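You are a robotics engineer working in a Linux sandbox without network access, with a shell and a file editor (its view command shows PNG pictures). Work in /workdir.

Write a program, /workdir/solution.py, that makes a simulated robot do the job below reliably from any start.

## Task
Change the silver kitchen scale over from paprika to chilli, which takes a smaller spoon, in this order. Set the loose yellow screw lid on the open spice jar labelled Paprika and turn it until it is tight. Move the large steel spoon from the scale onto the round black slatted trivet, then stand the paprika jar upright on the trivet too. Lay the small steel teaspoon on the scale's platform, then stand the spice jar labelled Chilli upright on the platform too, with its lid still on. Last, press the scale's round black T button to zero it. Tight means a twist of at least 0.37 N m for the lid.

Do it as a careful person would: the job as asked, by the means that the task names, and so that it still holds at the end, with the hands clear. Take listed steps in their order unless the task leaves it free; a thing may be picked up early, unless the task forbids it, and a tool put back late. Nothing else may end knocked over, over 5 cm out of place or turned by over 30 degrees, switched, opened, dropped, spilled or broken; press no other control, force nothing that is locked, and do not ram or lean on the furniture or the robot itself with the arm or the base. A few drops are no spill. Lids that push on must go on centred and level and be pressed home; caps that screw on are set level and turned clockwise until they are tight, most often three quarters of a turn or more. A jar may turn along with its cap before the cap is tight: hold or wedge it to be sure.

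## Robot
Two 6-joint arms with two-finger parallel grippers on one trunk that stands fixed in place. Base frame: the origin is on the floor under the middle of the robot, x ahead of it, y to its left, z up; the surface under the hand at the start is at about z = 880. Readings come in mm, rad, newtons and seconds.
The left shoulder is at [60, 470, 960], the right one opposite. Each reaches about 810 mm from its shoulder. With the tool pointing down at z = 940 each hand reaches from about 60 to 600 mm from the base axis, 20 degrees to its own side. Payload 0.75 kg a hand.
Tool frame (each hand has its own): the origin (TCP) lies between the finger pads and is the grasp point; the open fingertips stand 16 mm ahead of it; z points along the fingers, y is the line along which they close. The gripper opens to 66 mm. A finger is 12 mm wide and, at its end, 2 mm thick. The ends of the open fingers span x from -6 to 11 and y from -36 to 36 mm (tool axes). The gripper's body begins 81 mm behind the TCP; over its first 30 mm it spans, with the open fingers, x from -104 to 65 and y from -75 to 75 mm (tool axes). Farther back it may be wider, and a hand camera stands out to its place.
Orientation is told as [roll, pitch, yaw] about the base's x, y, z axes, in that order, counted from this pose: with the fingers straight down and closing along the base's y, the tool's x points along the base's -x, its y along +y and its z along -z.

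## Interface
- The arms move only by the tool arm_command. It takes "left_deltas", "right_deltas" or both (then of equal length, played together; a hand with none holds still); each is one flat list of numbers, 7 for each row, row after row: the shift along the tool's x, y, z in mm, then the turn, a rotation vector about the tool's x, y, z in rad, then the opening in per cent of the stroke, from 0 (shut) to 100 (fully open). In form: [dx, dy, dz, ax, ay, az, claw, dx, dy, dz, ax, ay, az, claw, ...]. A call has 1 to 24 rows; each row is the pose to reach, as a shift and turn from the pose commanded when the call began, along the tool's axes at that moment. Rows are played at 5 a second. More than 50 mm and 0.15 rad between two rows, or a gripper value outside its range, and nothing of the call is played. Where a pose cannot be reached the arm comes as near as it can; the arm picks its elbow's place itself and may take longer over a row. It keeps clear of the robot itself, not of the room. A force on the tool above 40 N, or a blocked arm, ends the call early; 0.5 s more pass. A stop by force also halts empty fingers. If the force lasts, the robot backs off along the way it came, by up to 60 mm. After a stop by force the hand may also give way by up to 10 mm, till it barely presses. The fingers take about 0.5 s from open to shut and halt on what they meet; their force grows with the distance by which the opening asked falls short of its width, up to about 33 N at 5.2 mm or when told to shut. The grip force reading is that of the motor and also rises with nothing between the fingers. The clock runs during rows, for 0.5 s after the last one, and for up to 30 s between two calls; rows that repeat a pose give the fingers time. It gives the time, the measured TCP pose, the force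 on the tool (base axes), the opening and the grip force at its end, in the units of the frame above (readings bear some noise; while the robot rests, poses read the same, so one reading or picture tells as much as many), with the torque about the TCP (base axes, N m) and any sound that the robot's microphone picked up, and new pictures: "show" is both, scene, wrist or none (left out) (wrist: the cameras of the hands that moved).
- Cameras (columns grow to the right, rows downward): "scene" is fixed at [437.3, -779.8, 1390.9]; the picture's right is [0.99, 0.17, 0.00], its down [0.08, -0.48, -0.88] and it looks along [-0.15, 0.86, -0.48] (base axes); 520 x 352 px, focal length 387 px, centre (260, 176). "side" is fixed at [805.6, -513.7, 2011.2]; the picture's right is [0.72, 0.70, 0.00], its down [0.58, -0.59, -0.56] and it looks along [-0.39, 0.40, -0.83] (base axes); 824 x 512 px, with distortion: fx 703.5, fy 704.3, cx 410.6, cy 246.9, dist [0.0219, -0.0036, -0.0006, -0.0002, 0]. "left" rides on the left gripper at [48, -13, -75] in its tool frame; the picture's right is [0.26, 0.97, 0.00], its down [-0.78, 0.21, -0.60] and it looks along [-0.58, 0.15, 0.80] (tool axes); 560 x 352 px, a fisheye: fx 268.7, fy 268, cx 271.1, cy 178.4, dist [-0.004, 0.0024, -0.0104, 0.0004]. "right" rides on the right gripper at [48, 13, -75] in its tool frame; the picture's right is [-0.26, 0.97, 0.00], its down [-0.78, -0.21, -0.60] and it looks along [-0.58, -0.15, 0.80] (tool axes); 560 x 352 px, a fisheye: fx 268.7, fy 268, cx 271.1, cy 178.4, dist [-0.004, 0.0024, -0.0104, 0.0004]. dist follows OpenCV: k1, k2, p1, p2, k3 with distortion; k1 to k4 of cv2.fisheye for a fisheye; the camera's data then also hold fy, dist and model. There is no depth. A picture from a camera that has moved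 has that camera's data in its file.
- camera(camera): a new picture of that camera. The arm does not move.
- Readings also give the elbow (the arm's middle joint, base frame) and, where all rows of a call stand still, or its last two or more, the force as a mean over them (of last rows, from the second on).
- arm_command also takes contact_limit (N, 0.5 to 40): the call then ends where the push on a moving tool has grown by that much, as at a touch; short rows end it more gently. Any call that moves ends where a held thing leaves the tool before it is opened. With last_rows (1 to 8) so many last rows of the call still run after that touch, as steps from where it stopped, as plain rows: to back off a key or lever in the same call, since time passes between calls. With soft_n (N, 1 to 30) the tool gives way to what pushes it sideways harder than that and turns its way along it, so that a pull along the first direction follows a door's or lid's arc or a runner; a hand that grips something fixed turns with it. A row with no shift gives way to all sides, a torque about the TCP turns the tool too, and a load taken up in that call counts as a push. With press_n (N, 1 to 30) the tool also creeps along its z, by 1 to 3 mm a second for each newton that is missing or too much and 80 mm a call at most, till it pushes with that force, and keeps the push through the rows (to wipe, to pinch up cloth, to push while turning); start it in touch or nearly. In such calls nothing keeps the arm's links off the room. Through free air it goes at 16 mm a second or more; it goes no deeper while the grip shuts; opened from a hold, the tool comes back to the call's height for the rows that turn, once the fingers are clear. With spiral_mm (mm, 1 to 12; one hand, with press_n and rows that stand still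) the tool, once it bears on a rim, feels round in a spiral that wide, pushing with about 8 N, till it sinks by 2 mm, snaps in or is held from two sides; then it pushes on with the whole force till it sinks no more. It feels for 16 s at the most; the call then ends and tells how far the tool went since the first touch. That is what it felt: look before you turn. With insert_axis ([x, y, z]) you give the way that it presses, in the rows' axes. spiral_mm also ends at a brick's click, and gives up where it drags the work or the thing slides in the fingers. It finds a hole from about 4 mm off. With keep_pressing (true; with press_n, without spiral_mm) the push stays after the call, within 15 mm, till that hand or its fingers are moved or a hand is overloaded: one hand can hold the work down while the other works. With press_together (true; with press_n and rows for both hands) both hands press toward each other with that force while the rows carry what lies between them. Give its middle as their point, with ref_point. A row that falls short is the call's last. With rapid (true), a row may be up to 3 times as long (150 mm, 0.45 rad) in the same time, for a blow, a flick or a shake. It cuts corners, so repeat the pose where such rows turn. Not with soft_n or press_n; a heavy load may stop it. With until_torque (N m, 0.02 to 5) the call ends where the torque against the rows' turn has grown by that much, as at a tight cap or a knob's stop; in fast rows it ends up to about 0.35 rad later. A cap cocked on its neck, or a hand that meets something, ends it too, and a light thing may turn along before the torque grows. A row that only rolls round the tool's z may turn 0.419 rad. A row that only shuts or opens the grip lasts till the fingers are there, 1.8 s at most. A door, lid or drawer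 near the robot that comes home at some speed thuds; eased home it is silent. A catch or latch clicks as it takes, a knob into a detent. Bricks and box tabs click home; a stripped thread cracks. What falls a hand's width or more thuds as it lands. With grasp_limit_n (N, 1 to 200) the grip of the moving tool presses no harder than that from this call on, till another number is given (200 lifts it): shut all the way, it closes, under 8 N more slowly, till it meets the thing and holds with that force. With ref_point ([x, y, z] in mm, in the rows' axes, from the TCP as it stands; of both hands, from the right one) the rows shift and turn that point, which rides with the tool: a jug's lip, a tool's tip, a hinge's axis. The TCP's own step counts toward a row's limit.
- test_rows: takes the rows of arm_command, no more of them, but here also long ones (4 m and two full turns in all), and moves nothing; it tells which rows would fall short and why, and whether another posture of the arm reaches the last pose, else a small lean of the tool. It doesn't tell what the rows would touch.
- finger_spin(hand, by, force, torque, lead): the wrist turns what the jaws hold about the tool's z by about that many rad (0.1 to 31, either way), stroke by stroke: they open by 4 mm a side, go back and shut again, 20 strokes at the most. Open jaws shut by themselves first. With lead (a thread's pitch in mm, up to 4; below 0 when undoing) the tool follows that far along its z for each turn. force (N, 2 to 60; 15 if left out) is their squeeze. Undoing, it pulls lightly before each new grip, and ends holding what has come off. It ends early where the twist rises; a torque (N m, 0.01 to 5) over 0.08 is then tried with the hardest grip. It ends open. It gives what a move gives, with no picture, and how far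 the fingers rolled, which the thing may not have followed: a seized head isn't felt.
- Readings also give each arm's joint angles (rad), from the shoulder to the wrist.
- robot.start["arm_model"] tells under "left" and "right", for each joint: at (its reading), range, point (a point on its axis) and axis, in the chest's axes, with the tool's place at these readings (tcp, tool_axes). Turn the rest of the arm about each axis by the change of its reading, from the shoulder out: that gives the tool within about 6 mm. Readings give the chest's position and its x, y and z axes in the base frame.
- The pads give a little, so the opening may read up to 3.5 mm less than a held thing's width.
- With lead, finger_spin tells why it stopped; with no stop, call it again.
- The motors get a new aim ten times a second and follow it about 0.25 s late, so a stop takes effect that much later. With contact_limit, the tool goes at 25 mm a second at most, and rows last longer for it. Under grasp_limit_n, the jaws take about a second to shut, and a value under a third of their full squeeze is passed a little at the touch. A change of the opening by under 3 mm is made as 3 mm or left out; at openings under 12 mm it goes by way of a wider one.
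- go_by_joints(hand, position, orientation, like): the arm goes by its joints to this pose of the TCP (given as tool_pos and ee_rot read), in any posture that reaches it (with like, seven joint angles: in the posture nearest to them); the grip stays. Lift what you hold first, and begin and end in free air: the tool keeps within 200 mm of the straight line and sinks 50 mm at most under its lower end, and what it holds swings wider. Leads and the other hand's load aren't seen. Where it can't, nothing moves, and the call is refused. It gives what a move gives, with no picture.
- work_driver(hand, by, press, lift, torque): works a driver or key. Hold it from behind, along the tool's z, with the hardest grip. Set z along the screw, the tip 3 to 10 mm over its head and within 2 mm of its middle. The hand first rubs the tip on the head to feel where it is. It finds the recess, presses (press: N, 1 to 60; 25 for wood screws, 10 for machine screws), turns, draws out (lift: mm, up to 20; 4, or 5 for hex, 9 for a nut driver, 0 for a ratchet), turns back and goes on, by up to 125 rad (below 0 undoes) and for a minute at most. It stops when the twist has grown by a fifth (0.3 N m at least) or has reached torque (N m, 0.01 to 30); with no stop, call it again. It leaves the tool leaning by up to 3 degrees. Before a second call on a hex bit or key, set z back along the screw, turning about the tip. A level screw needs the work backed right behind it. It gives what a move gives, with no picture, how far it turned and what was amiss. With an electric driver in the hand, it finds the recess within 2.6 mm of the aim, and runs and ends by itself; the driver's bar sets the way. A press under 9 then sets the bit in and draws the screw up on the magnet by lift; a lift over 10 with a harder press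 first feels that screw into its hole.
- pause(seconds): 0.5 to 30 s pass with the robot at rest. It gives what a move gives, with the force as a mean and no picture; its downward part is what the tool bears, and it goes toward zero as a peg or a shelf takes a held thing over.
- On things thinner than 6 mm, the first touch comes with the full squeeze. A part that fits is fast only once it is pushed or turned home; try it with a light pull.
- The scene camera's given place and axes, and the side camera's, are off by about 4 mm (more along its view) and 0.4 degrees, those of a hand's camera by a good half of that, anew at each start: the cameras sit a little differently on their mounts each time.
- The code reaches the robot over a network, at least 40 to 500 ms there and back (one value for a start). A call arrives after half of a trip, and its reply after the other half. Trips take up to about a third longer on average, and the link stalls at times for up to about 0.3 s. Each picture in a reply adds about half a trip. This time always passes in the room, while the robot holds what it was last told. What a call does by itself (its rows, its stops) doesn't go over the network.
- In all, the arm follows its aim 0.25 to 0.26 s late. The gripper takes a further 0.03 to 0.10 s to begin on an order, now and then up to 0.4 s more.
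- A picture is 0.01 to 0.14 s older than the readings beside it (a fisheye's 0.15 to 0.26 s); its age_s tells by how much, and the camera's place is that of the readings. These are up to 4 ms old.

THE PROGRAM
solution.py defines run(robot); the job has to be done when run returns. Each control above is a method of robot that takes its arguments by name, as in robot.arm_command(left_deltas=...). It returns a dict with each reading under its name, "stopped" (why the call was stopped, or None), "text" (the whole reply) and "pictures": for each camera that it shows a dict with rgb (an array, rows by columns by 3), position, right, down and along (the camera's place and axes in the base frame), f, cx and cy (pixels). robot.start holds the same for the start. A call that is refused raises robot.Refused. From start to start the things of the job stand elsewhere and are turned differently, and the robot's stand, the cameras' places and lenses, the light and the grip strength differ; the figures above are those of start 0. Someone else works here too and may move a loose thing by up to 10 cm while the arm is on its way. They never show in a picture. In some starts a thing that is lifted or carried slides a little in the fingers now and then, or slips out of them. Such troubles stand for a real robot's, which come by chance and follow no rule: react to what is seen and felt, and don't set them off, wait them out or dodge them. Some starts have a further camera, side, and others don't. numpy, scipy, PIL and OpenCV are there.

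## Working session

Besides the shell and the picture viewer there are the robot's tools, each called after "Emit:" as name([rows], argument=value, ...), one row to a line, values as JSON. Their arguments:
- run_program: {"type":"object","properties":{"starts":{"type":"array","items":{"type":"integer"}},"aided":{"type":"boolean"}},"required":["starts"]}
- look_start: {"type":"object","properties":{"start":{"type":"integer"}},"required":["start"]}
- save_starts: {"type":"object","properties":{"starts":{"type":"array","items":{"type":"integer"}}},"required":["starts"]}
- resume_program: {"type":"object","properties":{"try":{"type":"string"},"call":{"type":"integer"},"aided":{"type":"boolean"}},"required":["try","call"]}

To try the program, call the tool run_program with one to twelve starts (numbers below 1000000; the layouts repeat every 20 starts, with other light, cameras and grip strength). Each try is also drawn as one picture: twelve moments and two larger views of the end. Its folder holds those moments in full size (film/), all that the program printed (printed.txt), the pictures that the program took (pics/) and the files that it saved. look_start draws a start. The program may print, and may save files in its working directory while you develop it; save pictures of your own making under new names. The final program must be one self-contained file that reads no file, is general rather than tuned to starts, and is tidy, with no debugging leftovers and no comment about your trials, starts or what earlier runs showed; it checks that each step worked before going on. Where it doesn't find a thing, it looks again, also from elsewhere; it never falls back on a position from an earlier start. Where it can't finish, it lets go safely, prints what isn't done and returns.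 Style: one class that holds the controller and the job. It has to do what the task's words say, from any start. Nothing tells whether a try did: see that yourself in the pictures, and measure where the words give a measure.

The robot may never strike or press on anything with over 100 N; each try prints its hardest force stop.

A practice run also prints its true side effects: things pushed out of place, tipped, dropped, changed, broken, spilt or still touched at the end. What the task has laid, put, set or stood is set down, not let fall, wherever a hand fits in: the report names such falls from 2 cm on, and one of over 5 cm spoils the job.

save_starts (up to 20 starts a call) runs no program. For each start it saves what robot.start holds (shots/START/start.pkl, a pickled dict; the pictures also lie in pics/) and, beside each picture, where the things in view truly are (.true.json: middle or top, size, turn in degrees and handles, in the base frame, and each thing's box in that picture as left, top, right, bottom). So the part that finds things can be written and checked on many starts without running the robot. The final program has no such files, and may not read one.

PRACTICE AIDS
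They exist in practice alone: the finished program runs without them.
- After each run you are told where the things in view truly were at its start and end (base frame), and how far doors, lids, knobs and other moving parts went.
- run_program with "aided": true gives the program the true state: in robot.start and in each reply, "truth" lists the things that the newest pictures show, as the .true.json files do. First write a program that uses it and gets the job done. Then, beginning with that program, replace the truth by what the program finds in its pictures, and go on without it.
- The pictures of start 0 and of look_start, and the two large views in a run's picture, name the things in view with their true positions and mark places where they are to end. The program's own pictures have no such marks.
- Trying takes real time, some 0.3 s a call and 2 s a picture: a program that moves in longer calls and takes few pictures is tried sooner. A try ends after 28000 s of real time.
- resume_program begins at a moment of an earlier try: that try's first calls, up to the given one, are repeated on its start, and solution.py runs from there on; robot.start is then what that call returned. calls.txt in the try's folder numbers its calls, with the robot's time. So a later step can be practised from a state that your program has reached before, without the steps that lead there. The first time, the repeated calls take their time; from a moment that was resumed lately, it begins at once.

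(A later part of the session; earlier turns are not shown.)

Emit:
run_program(starts=[732,733,734,735,736,737,738,739,740,743,747,751])

```text
start 732: the program ran to its end; ended at 475 s after 292 calls; force stops 0; side effects: none; picture: runs/043_start732/film.png
truly, at the start (base frame, mm): spice jar middle [422.0, 176.0, 948.0], turned -49.0 degrees; spoon middle [430.0, 250.0, 907.0], turned 0.0 degrees; trivet middle [400.0, -220.0, 889.0], turned -90.0 degrees; teaspoon middle [240.0, 188.0, 887.0], turned -111.0 degrees; kitchen scale pan top [438.0, 200.0, 898.0], turned -90.0 degrees; spice jar middle [271.0, -54.0, 930.0], turned 18.0 degrees; kitchen scale tare button middle [334.0, 145.0, 899.0], slid to -0.0 (shut 0.0, open 2.0); lid middle [271.0, -54.0, 974.0], turned 18.0 degrees; lid middle [280.0, 70.0, 889.0], turned -90.0 degrees; kitchen scale middle [420.0, 200.0, 889.0], turned -90.0 degrees; steel stone dish middle [555.0, 440.0, 895.0], turned -90.0 degrees; pitted cherry middle [664.0, 7.0, 916.0], turned 8.0 degrees; pitted cherry middle [670.0, -16.0, 916.0], turned 37.0 degrees; cherry stone middle [567.0, 436.0, 887.0], turned -74.0 degrees; pitted cherry middle [665.0, 34.0, 916.0], turned 70.0 degrees
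truly, at the end (base frame, mm): spice jar middle [391.0, -200.0, 948.0], turned -86.0 degrees; spoon middle [403.0, -240.0, 907.0], turned 2.0 degrees; trivet middle [400.0, -220.0, 889.0], turned -90.0 degrees; teaspoon middle [451.0, 211.0, 905.0], turned -46.0 degrees; kitchen scale pan top [438.0, 200.0, 898.0], turned -90.0 degrees; spice jar middle [424.0, 168.0, 948.0], turned 49.0 degrees; kitchen scale tare button middle [334.0, 145.0, 899.0], slid to -0.0 (shut 0.0, open 2.0); lid middle [391.0, -200.0, 993.0], turned 52.0 degrees; lid middle [424.0, 168.0, 992.0], turned 49.0 degrees; kitchen scale middle [420.0, 200.0, 889.0], turned -90.0 degrees; cherry stone middle [544.0, 424.0, 887.0], turned 4.0 degrees; cherry stone middle [544.0, 436.0, 887.0], turned -43.0 degrees; cherry stone middle [543.0, 448.0, 887.0], turned -90.0 degrees; cherry stone middle [554.0, 418.0, 887.0], turned -168.0 degrees; steel stone dish middle [555.0, 440.0, 895.0], turned -90.0 degrees; cherry stone middle [554.0, 431.0, 887.0], turned 145.0 degrees
truly, parts that move: kitchen scale tare button slides from 0 (shut) to 2 (open) mm: -0 at the start, -0 to 2 on the way, -0 at the end
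the job is done

start 733: the program ran to its end; ended at 482 s after 291 calls; force stops 0; side effects: none; picture: runs/043_start733/film.png
truly, at the start (base frame, mm): spice jar middle [431.0, 137.0, 948.0], turned 170.0 degrees; spoon middle [451.0, 254.0, 907.0], turned 12.0 degrees; trivet middle [340.0, -188.0, 889.0], turned 13.0 degrees; teaspoon middle [270.0, 200.0, 887.0], turned -90.0 degrees; kitchen scale pan top [438.0, 200.0, 898.0], turned -90.0 degrees; spice jar middle [291.0, -29.0, 930.0], turned 134.0 degrees; kitchen scale tare button middle [334.0, 145.0, 899.0], slid to -0.0 (shut 0.0, open 2.0); lid middle [291.0, -29.0, 974.0], turned 134.0 degrees; lid middle [280.0, 70.0, 889.0], turned -90.0 degrees; kitchen scale middle [420.0, 200.0, 889.0], turned -90.0 degrees; steel stone dish middle [555.0, 440.0, 895.0], turned -90.0 degrees; cherry stone middle [567.0, 436.0, 887.0], turned -74.0 degrees; pitted cherry middle [665.0, 34.0, 916.0], turned 70.0 degrees; pitted cherry middle [664.0, 7.0, 916.0], turned 8.0 degrees; pitted cherry middle [670.0, -16.0, 916.0], turned 37.0 degrees; pitted cherry middle [682.0, 56.0, 916.0], turned -13.0 degrees
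truly, at the end (base frame, mm): spice jar middle [323.0, -200.0, 948.0], turned 163.0 degrees; spoon middle [359.0, -180.0, 907.0], turned 102.0 degrees; trivet middle [340.0, -188.0, 889.0], turned 13.0 degrees; teaspoon middle [448.0, 215.0, 905.0], turned -45.0 degrees; kitchen scale pan top [438.0, 200.0, 898.0], turned -90.0 degrees; spice jar middle [424.0, 187.0, 948.0], turned 149.0 degrees; kitchen scale tare button middle [334.0, 145.0, 899.0], slid to -0.0 (shut 0.0, open 2.0); lid middle [323.0, -200.0, 993.0], turned -2.0 degrees; lid middle [424.0, 187.0, 992.0], turned 149.0 degrees; kitchen scale middle [420.0, 200.0, 889.0], turned -90.0 degrees; cherry stone middle [544.0, 424.0, 887.0], turned 4.0 degrees; cherry stone middle [544.0, 436.0, 887.0], turned -43.0 degrees; cherry stone middle [543.0, 448.0, 887.0], turned -90.0 degrees; cherry stone middle [554.0, 418.0, 887.0], turned -168.0 degrees; steel stone dish middle [555.0, 440.0, 895.0], turned -90.0 degrees; cherry stone middle [554.0, 431.0, 887.0], turned 145.0 degrees
truly, parts that move: kitchen scale tare button slides from 0 (shut) to 2 (open) mm: -0 at the start, -0 to 2 on the way, -0 at the end
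the job is done

start 734: the program ran to its end; ended at 563 s after 295 calls; force stops 0; side effects: none; picture: runs/043_start734/film.png
truly, at the start (base frame, mm): spice jar middle [435.0, 191.0, 948.0], turned 156.0 degrees; spoon middle [430.0, 300.0, 907.0], turned 0.0 degrees; trivet middle [350.0, -210.0, 889.0], turned 172.0 degrees; teaspoon middle [249.0, 254.0, 887.0], turned 109.0 degrees; kitchen scale pan top [438.0, 250.0, 898.0], turned -90.0 degrees; spice jar middle [373.0, -33.0, 930.0], turned 178.0 degrees; kitchen scale tare button middle [334.0, 195.0, 899.0], slid to -0.0 (shut 0.0, open 2.0); lid middle [280.0, 120.0, 889.0], turned -90.0 degrees; kitchen scale middle [420.0, 250.0, 889.0], turned -90.0 degrees; lid middle [373.0, -33.0, 974.0], turned 178.0 degrees; beef short rib middle [456.0, -667.0, 907.0], turned 10.0 degrees; beef short rib middle [470.0, -750.0, 907.0], turned 12.0 degrees; white enamel dish middle [470.0, -750.0, 902.0], turned -78.0 degrees; parsley bunch middle [700.0, -641.0, 1077.0], turned -90.0 degrees; lime middle [664.0, -421.0, 925.0], turned -90.0 degrees; lime middle [650.0, -344.0, 924.0], turned -87.0 degrees
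truly, at the end (base frame, mm): spice jar middle [325.0, -216.0, 948.0], turned 109.0 degrees; spoon middle [369.0, -214.0, 907.0], turned -100.0 degrees; trivet middle [350.0, -210.0, 889.0], turned 172.0 degrees; teaspoon middle [445.0, 264.0, 905.0], turned 135.0 degrees; kitchen scale pan top [438.0, 250.0, 898.0], turned -90.0 degrees; spice jar middle [419.0, 234.0, 948.0], turned -154.0 degrees; kitchen scale tare button middle [334.0, 195.0, 899.0], slid to -0.0 (shut 0.0, open 2.0); lid middle [325.0, -216.0, 993.0], turned 14.0 degrees; lid middle [419.0, 234.0, 992.0], turned -154.0 degrees; kitchen scale middle [420.0, 250.0, 889.0], turned -90.0 degrees; cherry stone middle [544.0, 475.0, 887.0], turned 4.0 degrees; cherry stone middle [544.0, 486.0, 887.0], turned -43.0 degrees; cherry stone middle [554.0, 468.0, 887.0], turned -168.0 degrees; cherry stone middle [543.0, 498.0, 887.0], turned -90.0 degrees; cherry stone middle [554.0, 481.0, 887.0], turned 145.0 degrees; steel stone dish middle [555.0, 490.0, 895.0], turned -90.0 degrees
truly, parts that move: kitchen scale tare button slides from 0 (shut) to 2 (open) mm: -0 at the start, -0 to 2 on the way, -0 at the end
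the job is done

start 735: the program ran to its end; ended at 468 s after 270 calls; force stops 0; side effects: none; picture: runs/043_start735/film.png
truly, at the start (base frame, mm): spice jar middle [374.0, 159.0, 948.0], turned 121.0 degrees; spoon middle [427.0, 233.0, 907.0], turned 8.0 degrees; trivet middle [293.0, -157.0, 889.0], turned -172.0 degrees; teaspoon middle [225.0, 171.0, 887.0], turned 86.0 degrees; kitchen scale pan top [438.0, 200.0, 898.0], turned -90.0 degrees; spice jar middle [424.0, 8.0, 930.0], turned -13.0 degrees; kitchen scale tare button middle [334.0, 145.0, 899.0], slid to -0.0 (shut 0.0, open 2.0); lid middle [424.0, 8.0, 974.0], turned -13.0 degrees; lid middle [280.0, 70.0, 889.0], turned -90.0 degrees; kitchen scale middle [420.0, 200.0, 889.0], turned -90.0 degrees; steel stone dish middle [555.0, 440.0, 895.0], turned -90.0 degrees; pitted cherry middle [664.0, 7.0, 916.0], turned 8.0 degrees; pitted cherry middle [670.0, -16.0, 916.0], turned 37.0 degrees; pitted cherry middle [665.0, 34.0, 916.0], turned 70.0 degrees; pitted cherry middle [687.0, 30.0, 916.0], turned -64.0 degrees; pitted cherry middle [682.0, 56.0, 916.0], turned -13.0 degrees
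truly, at the end (base frame, mm): spice jar middle [270.0, -168.0, 948.0], turned 71.0 degrees; spoon middle [313.0, -164.0, 907.0], turned -85.0 degrees; trivet middle [293.0, -157.0, 889.0], turned -172.0 degrees; teaspoon middle [448.0, 216.0, 905.0], turned 135.0 degrees; kitchen scale pan top [438.0, 200.0, 898.0], turned -90.0 degrees; spice jar middle [423.0, 182.0, 948.0], turned -13.0 degrees; kitchen scale tare button middle [334.0, 145.0, 899.0], slid to -0.0 (shut 0.0, open 2.0); lid middle [270.0, -168.0, 993.0], turned 0.0 degrees; lid middle [423.0, 182.0, 992.0], turned -13.0 degrees; kitchen scale middle [420.0, 200.0, 889.0], turned -90.0 degrees; cherry stone middle [544.0, 424.0, 887.0], turned 4.0 degrees; cherry stone middle [544.0, 436.0, 887.0], turned -43.0 degrees; cherry stone middle [543.0, 448.0, 887.0], turned -90.0 degrees; cherry stone middle [554.0, 418.0, 887.0], turned -168.0 degrees; steel stone dish middle [555.0, 440.0, 895.0], turned -90.0 degrees; cherry stone middle [554.0, 431.0, 887.0], turned 145.0 degrees
truly, parts that move: kitchen scale tare button slides from 0 (shut) to 2 (open) mm: -0 at the start, -0 to 2 on the way, -0 at the end
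the job is done

start 736: the program ran to its end; ended at 509 s after 292 calls; force stops 0; side effects: none; picture: runs/043_start736/film.png
truly, at the start (base frame, mm): spice jar middle [444.0, 124.0, 948.0], turned 144.0 degrees; spoon middle [430.0, 200.0, 907.0], turned 0.0 degrees; trivet middle [355.0, -281.0, 889.0], turned 2.0 degrees; teaspoon middle [229.0, 181.0, 887.0], turned 85.0 degrees; kitchen scale pan top [438.0, 150.0, 898.0], turned -90.0 degrees; spice jar middle [239.0, -110.0, 930.0], turned 53.0 degrees; kitchen scale tare button middle [334.0, 95.0, 899.0], slid to -0.0 (shut 0.0, open 2.0); lid middle [239.0, -110.0, 974.0], turned 53.0 degrees; lid middle [280.0, 20.0, 889.0], turned -90.0 degrees; kitchen scale middle [420.0, 150.0, 889.0], turned -90.0 degrees; cherry stone middle [544.0, 374.0, 887.0], turned 4.0 degrees; cherry stone middle [554.0, 368.0, 887.0], turned -168.0 degrees; cherry stone middle [544.0, 386.0, 887.0], turned -43.0 degrees; cherry stone middle [543.0, 398.0, 887.0], turned -90.0 degrees; steel stone dish middle [555.0, 390.0, 895.0], turned -90.0 degrees; cherry stone middle [568.0, 374.0, 887.0], turned -27.0 degrees
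truly, at the end (base frame, mm): spice jar middle [336.0, -290.0, 948.0], turned 84.0 degrees; spoon middle [375.0, -276.0, 907.0], turned 93.0 degrees; trivet middle [355.0, -281.0, 889.0], turned 2.0 degrees; teaspoon middle [448.0, 164.0, 905.0], turned 134.0 degrees; kitchen scale pan top [438.0, 150.0, 898.0], turned -90.0 degrees; spice jar middle [423.0, 134.0, 948.0], turned 83.0 degrees; kitchen scale tare button middle [334.0, 95.0, 899.0], slid to -0.0 (shut 0.0, open 2.0); lid middle [336.0, -290.0, 993.0], turned -59.0 degrees; lid middle [423.0, 134.0, 992.0], turned 83.0 degrees; kitchen scale middle [420.0, 150.0, 889.0], turned -90.0 degrees; cherry stone middle [544.0, 374.0, 887.0], turned 4.0 degrees; cherry stone middle [544.0, 386.0, 887.0], turned -43.0 degrees; cherry stone middle [543.0, 398.0, 887.0], turned -90.0 degrees; steel stone dish middle [555.0, 390.0, 895.0], turned -90.0 degrees; cherry stone middle [554.0, 368.0, 887.0], turned -168.0 degrees; cherry stone middle [554.0, 381.0, 887.0], turned 145.0 degrees
truly, parts that move: kitchen scale tare button slides from 0 (shut) to 2 (open) mm: -0 at the start, -0 to 2 on the way, -0 at the end
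the job is done

start 737: the program ran to its end; ended at 618 s after 304 calls; force stops 0; side effects: none; picture: runs/043_start737/film.png
truly, at the start (base frame, mm): spice jar middle [377.0, 133.0, 948.0], turned -8.0 degrees; spoon middle [430.0, 250.0, 907.0], turned 0.0 degrees; trivet middle [293.0, -240.0, 889.0], turned 76.0 degrees; teaspoon middle [270.0, 200.0, 887.0], turned -90.0 degrees; kitchen scale pan top [438.0, 200.0, 898.0], turned -90.0 degrees; spice jar middle [336.0, -52.0, 930.0], turned 77.0 degrees; kitchen scale tare button middle [334.0, 145.0, 899.0], slid to -0.0 (shut 0.0, open 2.0); lid middle [336.0, -52.0, 974.0], turned 77.0 degrees; lid middle [280.0, 70.0, 889.0], turned -90.0 degrees; kitchen scale middle [420.0, 200.0, 889.0], turned -90.0 degrees; pitted cherry middle [664.0, 7.0, 916.0], turned 9.0 degrees; pitted cherry middle [670.0, -16.0, 916.0], turned 37.0 degrees; steel stone dish middle [555.0, 440.0, 895.0], turned -90.0 degrees; pitted cherry middle [665.0, 35.0, 916.0], turned 70.0 degrees
truly, at the end (base frame, mm): spice jar middle [297.0, -265.0, 948.0], turned -59.0 degrees; spoon middle [298.0, -220.0, 907.0], turned -16.0 degrees; trivet middle [293.0, -240.0, 889.0], turned 76.0 degrees; teaspoon middle [449.0, 210.0, 905.0], turned -45.0 degrees; kitchen scale pan top [438.0, 200.0, 898.0], turned -90.0 degrees; spice jar middle [416.0, 185.0, 948.0], turned 92.0 degrees; kitchen scale tare button middle [334.0, 145.0, 899.0], slid to -0.0 (shut 0.0, open 2.0); lid middle [297.0, -265.0, 993.0], turned 20.0 degrees; lid middle [416.0, 185.0, 992.0], turned 92.0 degrees; kitchen scale middle [420.0, 200.0, 889.0], turned -90.0 degrees; cherry stone middle [544.0, 425.0, 887.0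], turned 4.0 degrees; cherry stone middle [544.0, 436.0, 887.0], turned -43.0 degrees; cherry stone middle [543.0, 448.0, 887.0], turned -90.0 degrees; cherry stone middle [554.0, 418.0, 887.0], turned -168.0 degrees; cherry stone middle [554.0, 431.0, 887.0], turned 145.0 degrees; steel stone dish middle [555.0, 440.0, 895.0], turned -90.0 degrees
truly, parts that move: kitchen scale tare button slides from 0 (shut) to 2 (open) mm: -0 at the start, -0 to 2 on the way, -0 at the end
the job is done

start 738: the program ran to its end; ended at 536 s after 293 calls; force stops 0; side effects: none; picture: runs/043_start738/film.png
truly, at the start (base frame, mm): spice jar middle [385.0, 209.0, 948.0], turned -153.0 degrees; spoon middle [430.0, 300.0, 907.0], turned 0.0 degrees; trivet middle [331.0, -267.0, 889.0], turned 8.0 degrees; teaspoon middle [237.0, 364.0, 887.0], turned 104.0 degrees; kitchen scale pan top [438.0, 250.0, 898.0], turned -90.0 degrees; spice jar middle [355.0, 50.0, 930.0], turned -64.0 degrees; kitchen scale tare button middle [334.0, 195.0, 899.0], slid to -0.0 (shut 0.0, open 2.0); kitchen scale middle [420.0, 250.0, 889.0], turned -90.0 degrees; lid middle [280.0, 120.0, 889.0], turned -90.0 degrees; steel stone dish middle [555.0, 490.0, 895.0], turned -90.0 degrees; lid middle [355.0, 50.0, 974.0], turned -64.0 degrees; beef short rib middle [456.0, -667.0, 907.0], turned 10.0 degrees; beef short rib middle [470.0, -750.0, 907.0], turned 12.0 degrees; white enamel dish middle [470.0, -750.0, 902.0], turned -78.0 degrees; lime middle [664.0, -421.0, 925.0], turned -90.0 degrees; parsley bunch middle [700.0, -641.0, 1077.0], turned -90.0 degrees
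truly, at the end (base frame, mm): spice jar middle [314.0, -280.0, 948.0], turned 108.0 degrees; spoon middle [353.0, -266.0, 907.0], turned -82.0 degrees; trivet middle [331.0, -267.0, 889.0], turned 8.0 degrees; teaspoon middle [448.0, 264.0, 905.0], turned 135.0 degrees; kitchen scale pan top [438.0, 250.0, 898.0], turned -90.0 degrees; spice jar middle [423.0, 236.0, 948.0], turned -34.0 degrees; kitchen scale tare button middle [334.0, 195.0, 899.0], slid to -0.0 (shut 0.0, open 2.0); lid middle [314.0, -280.0, 993.0], turned -137.0 degrees; lid middle [423.0, 236.0, 992.0], turned -34.0 degrees; kitchen scale middle [420.0, 250.0, 889.0], turned -90.0 degrees; cherry stone middle [544.0, 475.0, 887.0], turned 4.0 degrees; cherry stone middle [544.0, 486.0, 887.0], turned -43.0 degrees; cherry stone middle [554.0, 468.0, 887.0], turned -168.0 degrees; cherry stone middle [543.0, 498.0, 887.0], turned -90.0 degrees; cherry stone middle [554.0, 481.0, 887.0], turned 145.0 degrees; steel stone dish middle [555.0, 490.0, 895.0], turned -90.0 degrees
truly, parts that move: kitchen scale tare button slides from 0 (shut) to 2 (open) mm: -0 at the start, -0 to 2 on the way, -0 at the end
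setback: the paprika jar has moved
the job is done

start 739: the program ran to its end; ended at 442 s after 288 calls; force stops 0; side effects: none; picture: runs/043_start739/film.png
truly, at the start (base frame, mm): spice jar middle [433.0, 149.0, 948.0], turned 143.0 degrees; spoon middle [447.0, 262.0, 907.0], turned -2.0 degrees; trivet middle [317.0, -179.0, 889.0], turned 52.0 degrees; teaspoon middle [231.0, 204.0, 887.0], turned 76.0 degrees; kitchen scale pan top [438.0, 200.0, 898.0], turned -90.0 degrees; spice jar middle [396.0, 59.0, 930.0], turned -52.0 degrees; kitchen scale tare button middle [334.0, 145.0, 899.0], slid to -0.0 (shut 0.0, open 2.0); lid middle [396.0, 59.0, 974.0], turned -52.0 degrees; kitchen scale middle [420.0, 200.0, 889.0], turned -90.0 degrees; lid middle [280.0, 70.0, 889.0], turned -90.0 degrees; cherry stone middle [544.0, 436.0, 887.0], turned -43.0 degrees; steel stone dish middle [555.0, 440.0, 895.0], turned -90.0 degrees; cherry stone middle [543.0, 448.0, 887.0], turned -90.0 degrees; cherry stone middle [568.0, 424.0, 887.0], turned -27.0 degrees; cherry stone middle [566.0, 448.0, 887.0], turned -121.0 degrees; pitted cherry middle [664.0, 7.0, 916.0], turned 8.0 degrees
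truly, at the end (base frame, mm): spice jar middle [340.0, -168.0, 948.0], turned 116.0 degrees; spoon middle [305.0, -197.0, 907.0], turned -40.0 degrees; trivet middle [317.0, -179.0, 889.0], turned 52.0 degrees; teaspoon middle [448.0, 214.0, 905.0], turned 135.0 degrees; kitchen scale pan top [438.0, 200.0, 898.0], turned -90.0 degrees; spice jar middle [424.0, 181.0, 948.0], turned -52.0 degrees; kitchen scale tare button middle [334.0, 145.0, 899.0], slid to -0.0 (shut 0.0, open 2.0); lid middle [340.0, -168.0, 993.0], turned 24.0 degrees; lid middle [424.0, 181.0, 992.0], turned -52.0 degrees; kitchen scale middle [420.0, 200.0, 889.0], turned -90.0 degrees; cherry stone middle [544.0, 424.0, 887.0], turned 4.0 degrees; cherry stone middle [544.0, 436.0, 887.0], turned -43.0 degrees; cherry stone middle [543.0, 448.0, 887.0], turned -90.0 degrees; cherry stone middle [554.0, 418.0, 887.0], turned -168.0 degrees; steel stone dish middle [555.0, 440.0, 895.0], turned -90.0 degrees; cherry stone middle [554.0, 431.0, 887.0], turned 145.0 degrees
truly, parts that move: kitchen scale tare button slides from 0 (shut) to 2 (open) mm: -0 at the start, -0 to 2 on the way, -0 at the end
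the job is done

start 740: the program ran to its end; ended at 489 s after 337 calls; force stops 0; side effects: none; picture: runs/043_start740/film.png
truly, at the start (base frame, mm): spice jar middle [363.0, 129.0, 948.0], turned 0.0 degrees; spoon middle [412.0, 219.0, 907.0], turned -2.0 degrees; trivet middle [307.0, -252.0, 889.0], turned -4.0 degrees; teaspoon middle [252.0, 233.0, 887.0], turned 103.0 degrees; kitchen scale pan top [438.0, 150.0, 898.0], turned -90.0 degrees; spice jar middle [390.0, -106.0, 930.0], turned -40.0 degrees; kitchen scale tare button middle [334.0, 95.0, 899.0], slid to -0.0 (shut 0.0, open 2.0); lid middle [390.0, -106.0, 974.0], turned -40.0 degrees; lid middle [280.0, 20.0, 889.0], turned -90.0 degrees; kitchen scale middle [420.0, 150.0, 889.0], turned -90.0 degrees; cherry stone middle [544.0, 375.0, 887.0], turned 4.0 degrees; cherry stone middle [554.0, 368.0, 887.0], turned -168.0 degrees; cherry stone middle [544.0, 386.0, 887.0], turned -43.0 degrees; cherry stone middle [554.0, 381.0, 887.0], turned 145.0 degrees; cherry stone middle [543.0, 398.0, 887.0], turned -90.0 degrees; steel stone dish middle [555.0, 390.0, 895.0], turned -90.0 degrees
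truly, at the end (base frame, mm): spice jar middle [287.0, -258.0, 948.0], turned -47.0 degrees; spoon middle [328.0, -252.0, 907.0], turned 84.0 degrees; trivet middle [307.0, -252.0, 889.0], turned -4.0 degrees; teaspoon middle [449.0, 163.0, 905.0], turned 135.0 degrees; kitchen scale pan top [438.0, 150.0, 898.0], turned -90.0 degrees; spice jar middle [424.0, 135.0, 948.0], turned -10.0 degrees; kitchen scale tare button middle [334.0, 95.0, 899.0], slid to -0.0 (shut 0.0, open 2.0); lid middle [287.0, -258.0, 993.0], turned 8.0 degrees; lid middle [424.0, 135.0, 992.0], turned -10.0 degrees; kitchen scale middle [420.0, 150.0, 889.0], turned -90.0 degrees; cherry stone middle [544.0, 375.0, 887.0], turned 4.0 degrees; cherry stone middle [544.0, 386.0, 887.0], turned -43.0 degrees; cherry stone middle [543.0, 398.0, 887.0], turned -90.0 degrees; steel stone dish middle [555.0, 390.0, 895.0], turned -90.0 degrees; cherry stone middle [554.0, 368.0, 887.0], turned -168.0 degrees; cherry stone middle [554.0, 381.0, 887.0], turned 145.0 degrees
truly, parts that move: kitchen scale tare button slides from 0 (shut) to 2 (open) mm: -0 at the start, -0 to 2 on the way, -0 at the end
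the job is done

start 743: the program ran to its end; ended at 541 s after 294 calls; force stops 0; side effects: none; picture: runs/043_start743/film.png
truly, at the start (base frame, mm): spice jar middle [430.0, 143.0, 948.0], turned -59.0 degrees; spoon middle [408.0, 248.0, 907.0], turned 9.0 degrees; trivet middle [303.0, -264.0, 889.0], turned 106.0 degrees; teaspoon middle [241.0, 238.0, 887.0], turned 130.0 degrees; kitchen scale pan top [438.0, 200.0, 898.0], turned -90.0 degrees; spice jar middle [258.0, -35.0, 930.0], turned -79.0 degrees; kitchen scale tare button middle [334.0, 145.0, 899.0], slid to -0.0 (shut 0.0, open 2.0); lid middle [258.0, -35.0, 974.0], turned -79.0 degrees; lid middle [280.0, 70.0, 889.0], turned -90.0 degrees; kitchen scale middle [420.0, 200.0, 889.0], turned -90.0 degrees; cherry stone middle [544.0, 424.0, 887.0], turned 4.0 degrees; cherry stone middle [554.0, 418.0, 887.0], turned -168.0 degrees; cherry stone middle [544.0, 436.0, 887.0], turned -43.0 degrees; cherry stone middle [554.0, 431.0, 887.0], turned 145.0 degrees; cherry stone middle [543.0, 448.0, 887.0], turned -90.0 degrees; steel stone dish middle [555.0, 440.0, 895.0], turned -90.0 degrees
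truly, at the end (base frame, mm): spice jar middle [307.0, -241.0, 948.0], turned -104.0 degrees; spoon middle [310.0, -284.0, 907.0], turned 15.0 degrees; trivet middle [303.0, -264.0, 889.0], turned 106.0 degrees; teaspoon middle [448.0, 211.0, 905.0], turned 135.0 degrees; kitchen scale pan top [438.0, 200.0, 898.0], turned -90.0 degrees; spice jar middle [425.0, 178.0, 948.0], turned -49.0 degrees; kitchen scale tare button middle [334.0, 145.0, 899.0], slid to -0.0 (shut 0.0, open 2.0); lid middle [307.0, -241.0, 993.0], turned -24.0 degrees; lid middle [425.0, 178.0, 992.0], turned -49.0 degrees; kitchen scale middle [420.0, 200.0, 889.0], turned -90.0 degrees; cherry stone middle [544.0, 424.0, 887.0], turned 4.0 degrees; cherry stone middle [544.0, 436.0, 887.0], turned -43.0 degrees; cherry stone middle [543.0, 448.0, 887.0], turned -90.0 degrees; cherry stone middle [554.0, 418.0, 887.0], turned -168.0 degrees; steel stone dish middle [555.0, 440.0, 895.0], turned -90.0 degrees; cherry stone middle [554.0, 431.0, 887.0], turned 145.0 degrees
truly, parts that move: kitchen scale tare button slides from 0 (shut) to 2 (open) mm: -0 at the start, -0 to 2 on the way, -0 at the end
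the job is done

start 747: the program ran to its end; ended at 461 s after 286 calls; force stops 0; side effects: none; picture: runs/043_start747/film.png
truly, at the start (base frame, mm): spice jar middle [379.0, 209.0, 948.0], turned 153.0 degrees; spoon middle [408.0, 277.0, 907.0], turned -1.0 degrees; trivet middle [326.0, -109.0, 889.0], turned -5.0 degrees; teaspoon middle [230.0, 260.0, 887.0], turned -87.0 degrees; kitchen scale pan top [438.0, 250.0, 898.0], turned -90.0 degrees; spice jar middle [407.0, 67.0, 930.0], turned 10.0 degrees; kitchen scale tare button middle [334.0, 195.0, 899.0], slid to -0.0 (shut 0.0, open 2.0); kitchen scale middle [420.0, 250.0, 889.0], turned -90.0 degrees; lid middle [407.0, 67.0, 974.0], turned 10.0 degrees; beef short rib middle [456.0, -667.0, 907.0], turned 10.0 degrees; lid middle [280.0, 120.0, 889.0], turned -90.0 degrees; beef short rib middle [470.0, -750.0, 907.0], turned 12.0 degrees; steel stone dish middle [555.0, 490.0, 895.0], turned -90.0 degrees; white enamel dish middle [470.0, -750.0, 902.0], turned -78.0 degrees; lime middle [664.0, -421.0, 925.0], turned -90.0 degrees; parsley bunch middle [700.0, -641.0, 1077.0], turned -90.0 degrees
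truly, at the end (base frame, mm): spice jar middle [305.0, -116.0, 948.0], turned 119.0 degrees; spoon middle [346.0, -120.0, 907.0], turned -92.0 degrees; trivet middle [326.0, -109.0, 889.0], turned -5.0 degrees; teaspoon middle [453.0, 262.0, 905.0], turned -46.0 degrees; kitchen scale pan top [438.0, 250.0, 898.0], turned -90.0 degrees; spice jar middle [424.0, 235.0, 948.0], turned 25.0 degrees; kitchen scale tare button middle [334.0, 195.0, 899.0], slid to -0.0 (shut 0.0, open 2.0); lid middle [424.0, 235.0, 992.0], turned 25.0 degrees; lid middle [305.0, -116.0, 993.0], turned 14.0 degrees; kitchen scale middle [420.0, 250.0, 889.0], turned -90.0 degrees; cherry stone middle [544.0, 475.0, 887.0], turned 4.0 degrees; cherry stone middle [544.0, 486.0, 887.0], turned -43.0 degrees; cherry stone middle [554.0, 468.0, 887.0], turned -168.0 degrees; cherry stone middle [543.0, 498.0, 887.0], turned -90.0 degrees; cherry stone middle [554.0, 481.0, 887.0], turned 145.0 degrees; steel stone dish middle [555.0, 490.0, 895.0], turned -90.0 degrees
truly, parts that move: kitchen scale tare button slides from 0 (shut) to 2 (open) mm: -0 at the start, -0 to 2 on the way, -0 at the end
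setback: the large spoon is not where it was
setback: the large spoon is not properly in the hand
the job is done

start 751: the program ran to its end; ended at 481 s after 297 calls; force stops 0; side effects: none; picture: runs/043_start751/film.png
truly, at the start (base frame, mm): spice jar middle [414.0, 113.0, 948.0], turned 44.0 degrees; spoon middle [520.0, 151.0, 907.0], turned 115.0 degrees; trivet middle [375.0, -212.0, 889.0], turned -109.0 degrees; teaspoon middle [303.0, 199.0, 887.0], turned -114.0 degrees; kitchen scale pan top [488.0, 150.0, 898.0], turned -90.0 degrees; spice jar middle [436.0, -46.0, 930.0], turned 86.0 degrees; kitchen scale tare button middle [384.0, 95.0, 899.0], slid to -0.0 (shut 0.0, open 2.0); lid middle [436.0, -46.0, 974.0], turned 86.0 degrees; lid middle [330.0, 20.0, 889.0], turned -90.0 degrees; kitchen scale middle [470.0, 150.0, 889.0], turned -90.0 degrees; cherry stone middle [594.0, 375.0, 887.0], turned 4.0 degrees; cherry stone middle [604.0, 368.0, 887.0], turned -168.0 degrees; cherry stone middle [594.0, 386.0, 887.0], turned -43.0 degrees; cherry stone middle [604.0, 381.0, 887.0], turned 145.0 degrees; cherry stone middle [593.0, 398.0, 887.0], turned -90.0 degrees; steel stone dish middle [605.0, 390.0, 895.0], turned -90.0 degrees
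truly, at the end (base frame, mm): spice jar middle [392.0, -196.0, 948.0], turned 9.0 degrees; spoon middle [374.0, -234.0, 907.0], turned -18.0 degrees; trivet middle [375.0, -212.0, 889.0], turned -109.0 degrees; teaspoon middle [504.0, 163.0, 905.0], turned -45.0 degrees; kitchen scale pan top [488.0, 150.0, 898.0], turned -90.0 degrees; spice jar middle [475.0, 135.0, 948.0], turned 101.0 degrees; kitchen scale tare button middle [384.0, 95.0, 899.0], slid to -0.0 (shut 0.0, open 2.0); lid middle [392.0, -196.0, 993.0], turned -38.0 degrees; lid middle [475.0, 135.0, 992.0], turned 101.0 degrees; kitchen scale middle [470.0, 150.0, 889.0], turned -90.0 degrees; cherry stone middle [594.0, 375.0, 887.0], turned 4.0 degrees; cherry stone middle [594.0, 386.0, 887.0], turned -43.0 degrees; cherry stone middle [593.0, 398.0, 887.0], turned -90.0 degrees; steel stone dish middle [605.0, 390.0, 895.0], turned -90.0 degrees; cherry stone middle [604.0, 368.0, 887.0], turned -168.0 degrees; cherry stone middle [604.0, 381.0, 887.0], turned 145.0 degrees
truly, parts that move: kitchen scale tare button slides from 0 (shut) to 2 (open) mm: -0 at the start, -0 to 2 on the way, -0 at the end
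the job is done
```

```bash
cd /workdir && cmp solution.py old/final_043.py && echo same && python3 -m py_compile solution.py && echo compiles && wc -l solution.py && grep -nE "truth|open\(|pickle|\.save\(|imwrite|imread" solution.py; ls runs | grep '^043'; ls runs/043_start747; for d in runs/043_*; do echo "== $d"; cat $d/printed.txt; done
```

```text
same
compiles
1979 solution.py
043_start732
043_start733
043_start734
043_start735
043_start736
043_start737
043_start738
043_start739
043_start740
043_start743
043_start747
043_start751
calls.txt
film
film.png
pics
printed.txt
solution.py
== runs/043_start732
the job is done
== runs/043_start733
the job is done
== runs/043_start734
the job is done
== runs/043_start735
the job is done
== runs/043_start736
the job is done
== runs/043_start737
the job is done
== runs/043_start738
setback: the paprika jar has moved
the job is done
== runs/043_start739
the job is done
== runs/043_start740
the job is done
== runs/043_start743
the job is done
== runs/043_start747
setback: the large spoon is not where it was
setback: the large spoon is not properly in the hand
the job is done
== runs/043_start751
the job is done
```

View /workdir/runs/043_start747/film.png

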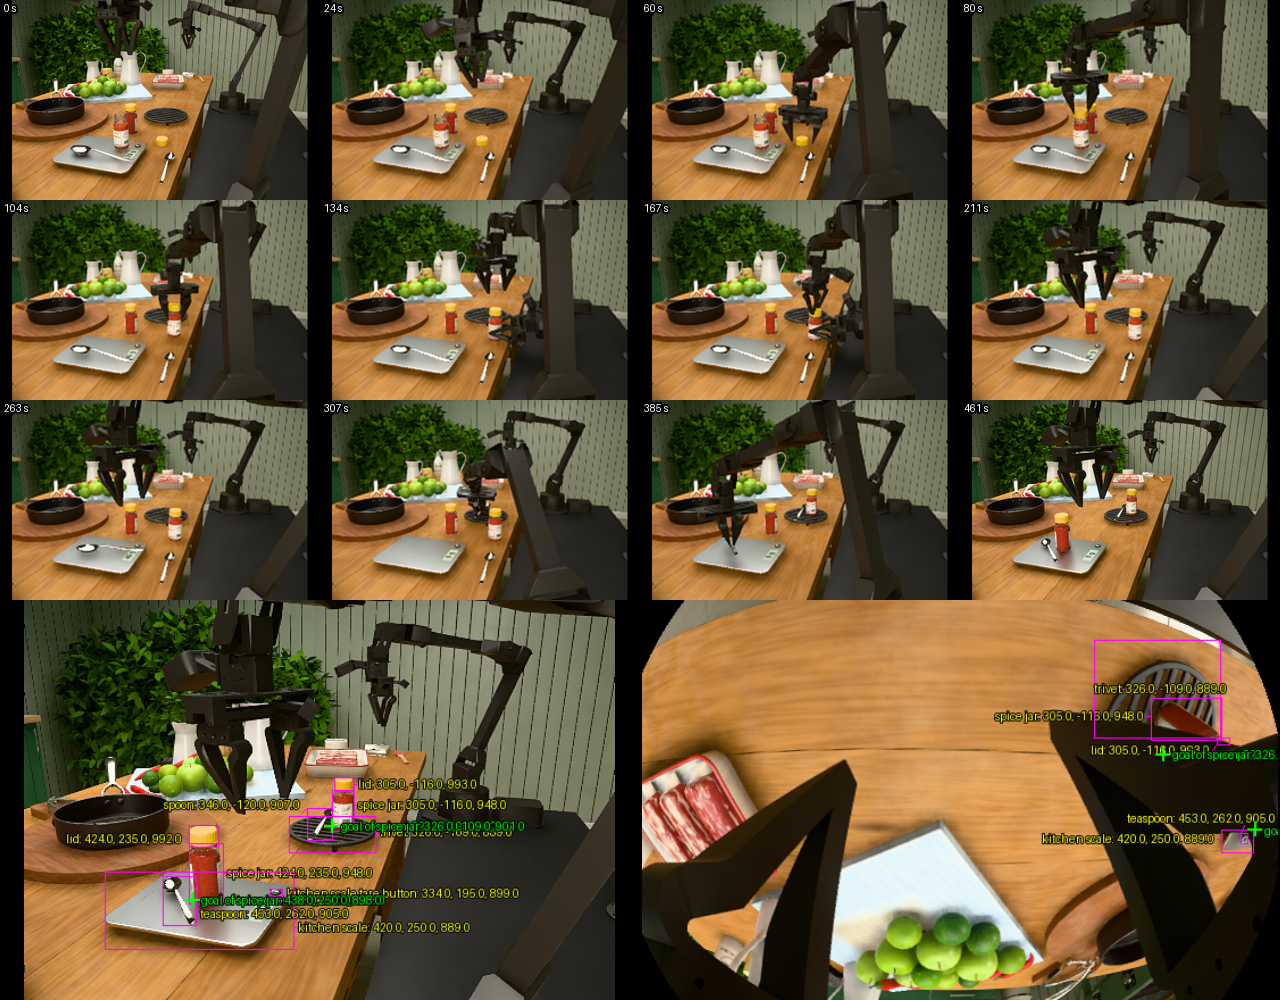

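View /workdir/runs/043_start738/film.png

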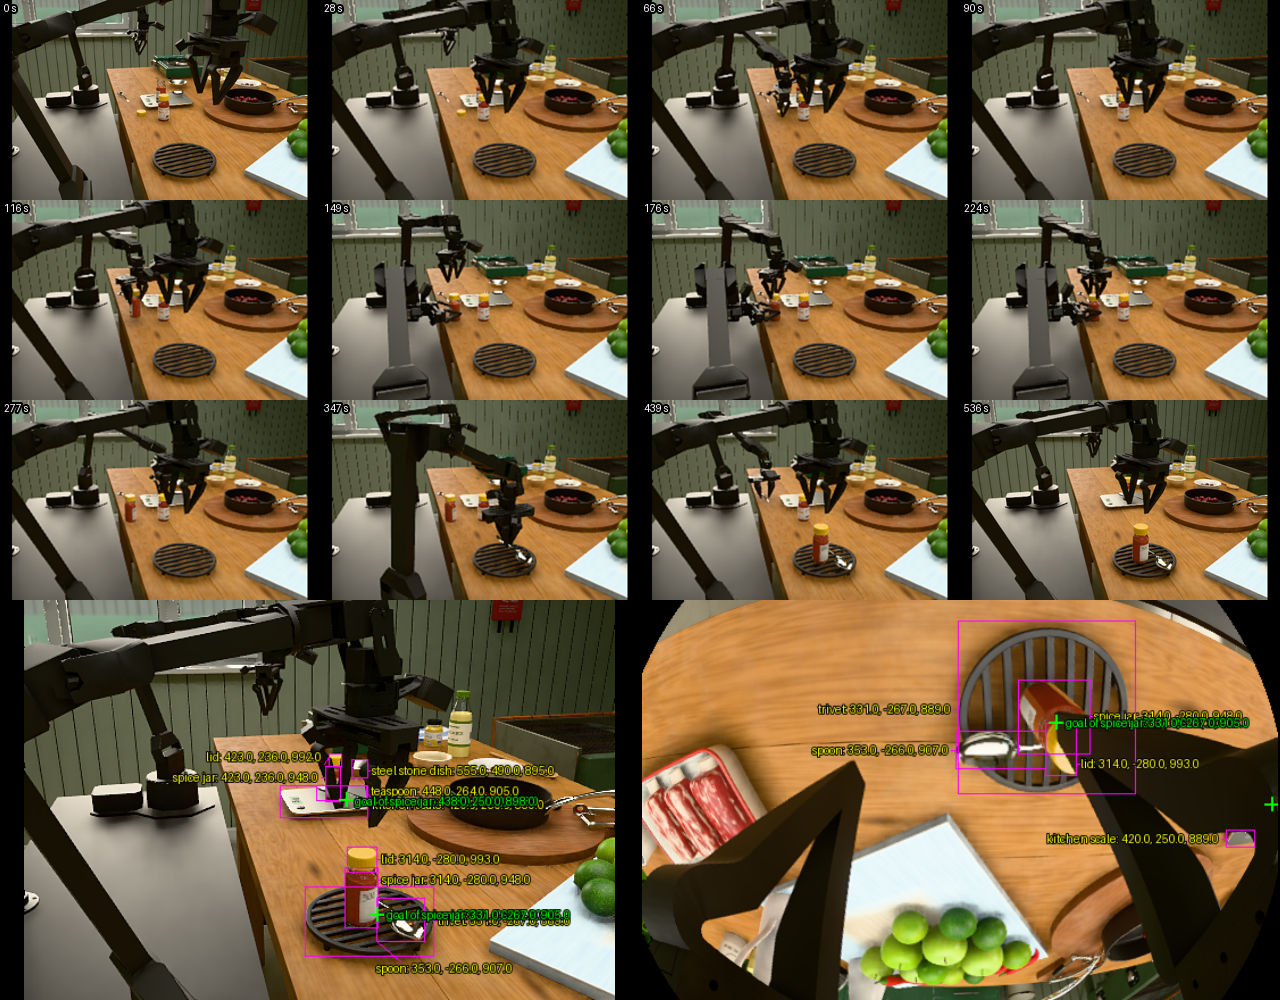

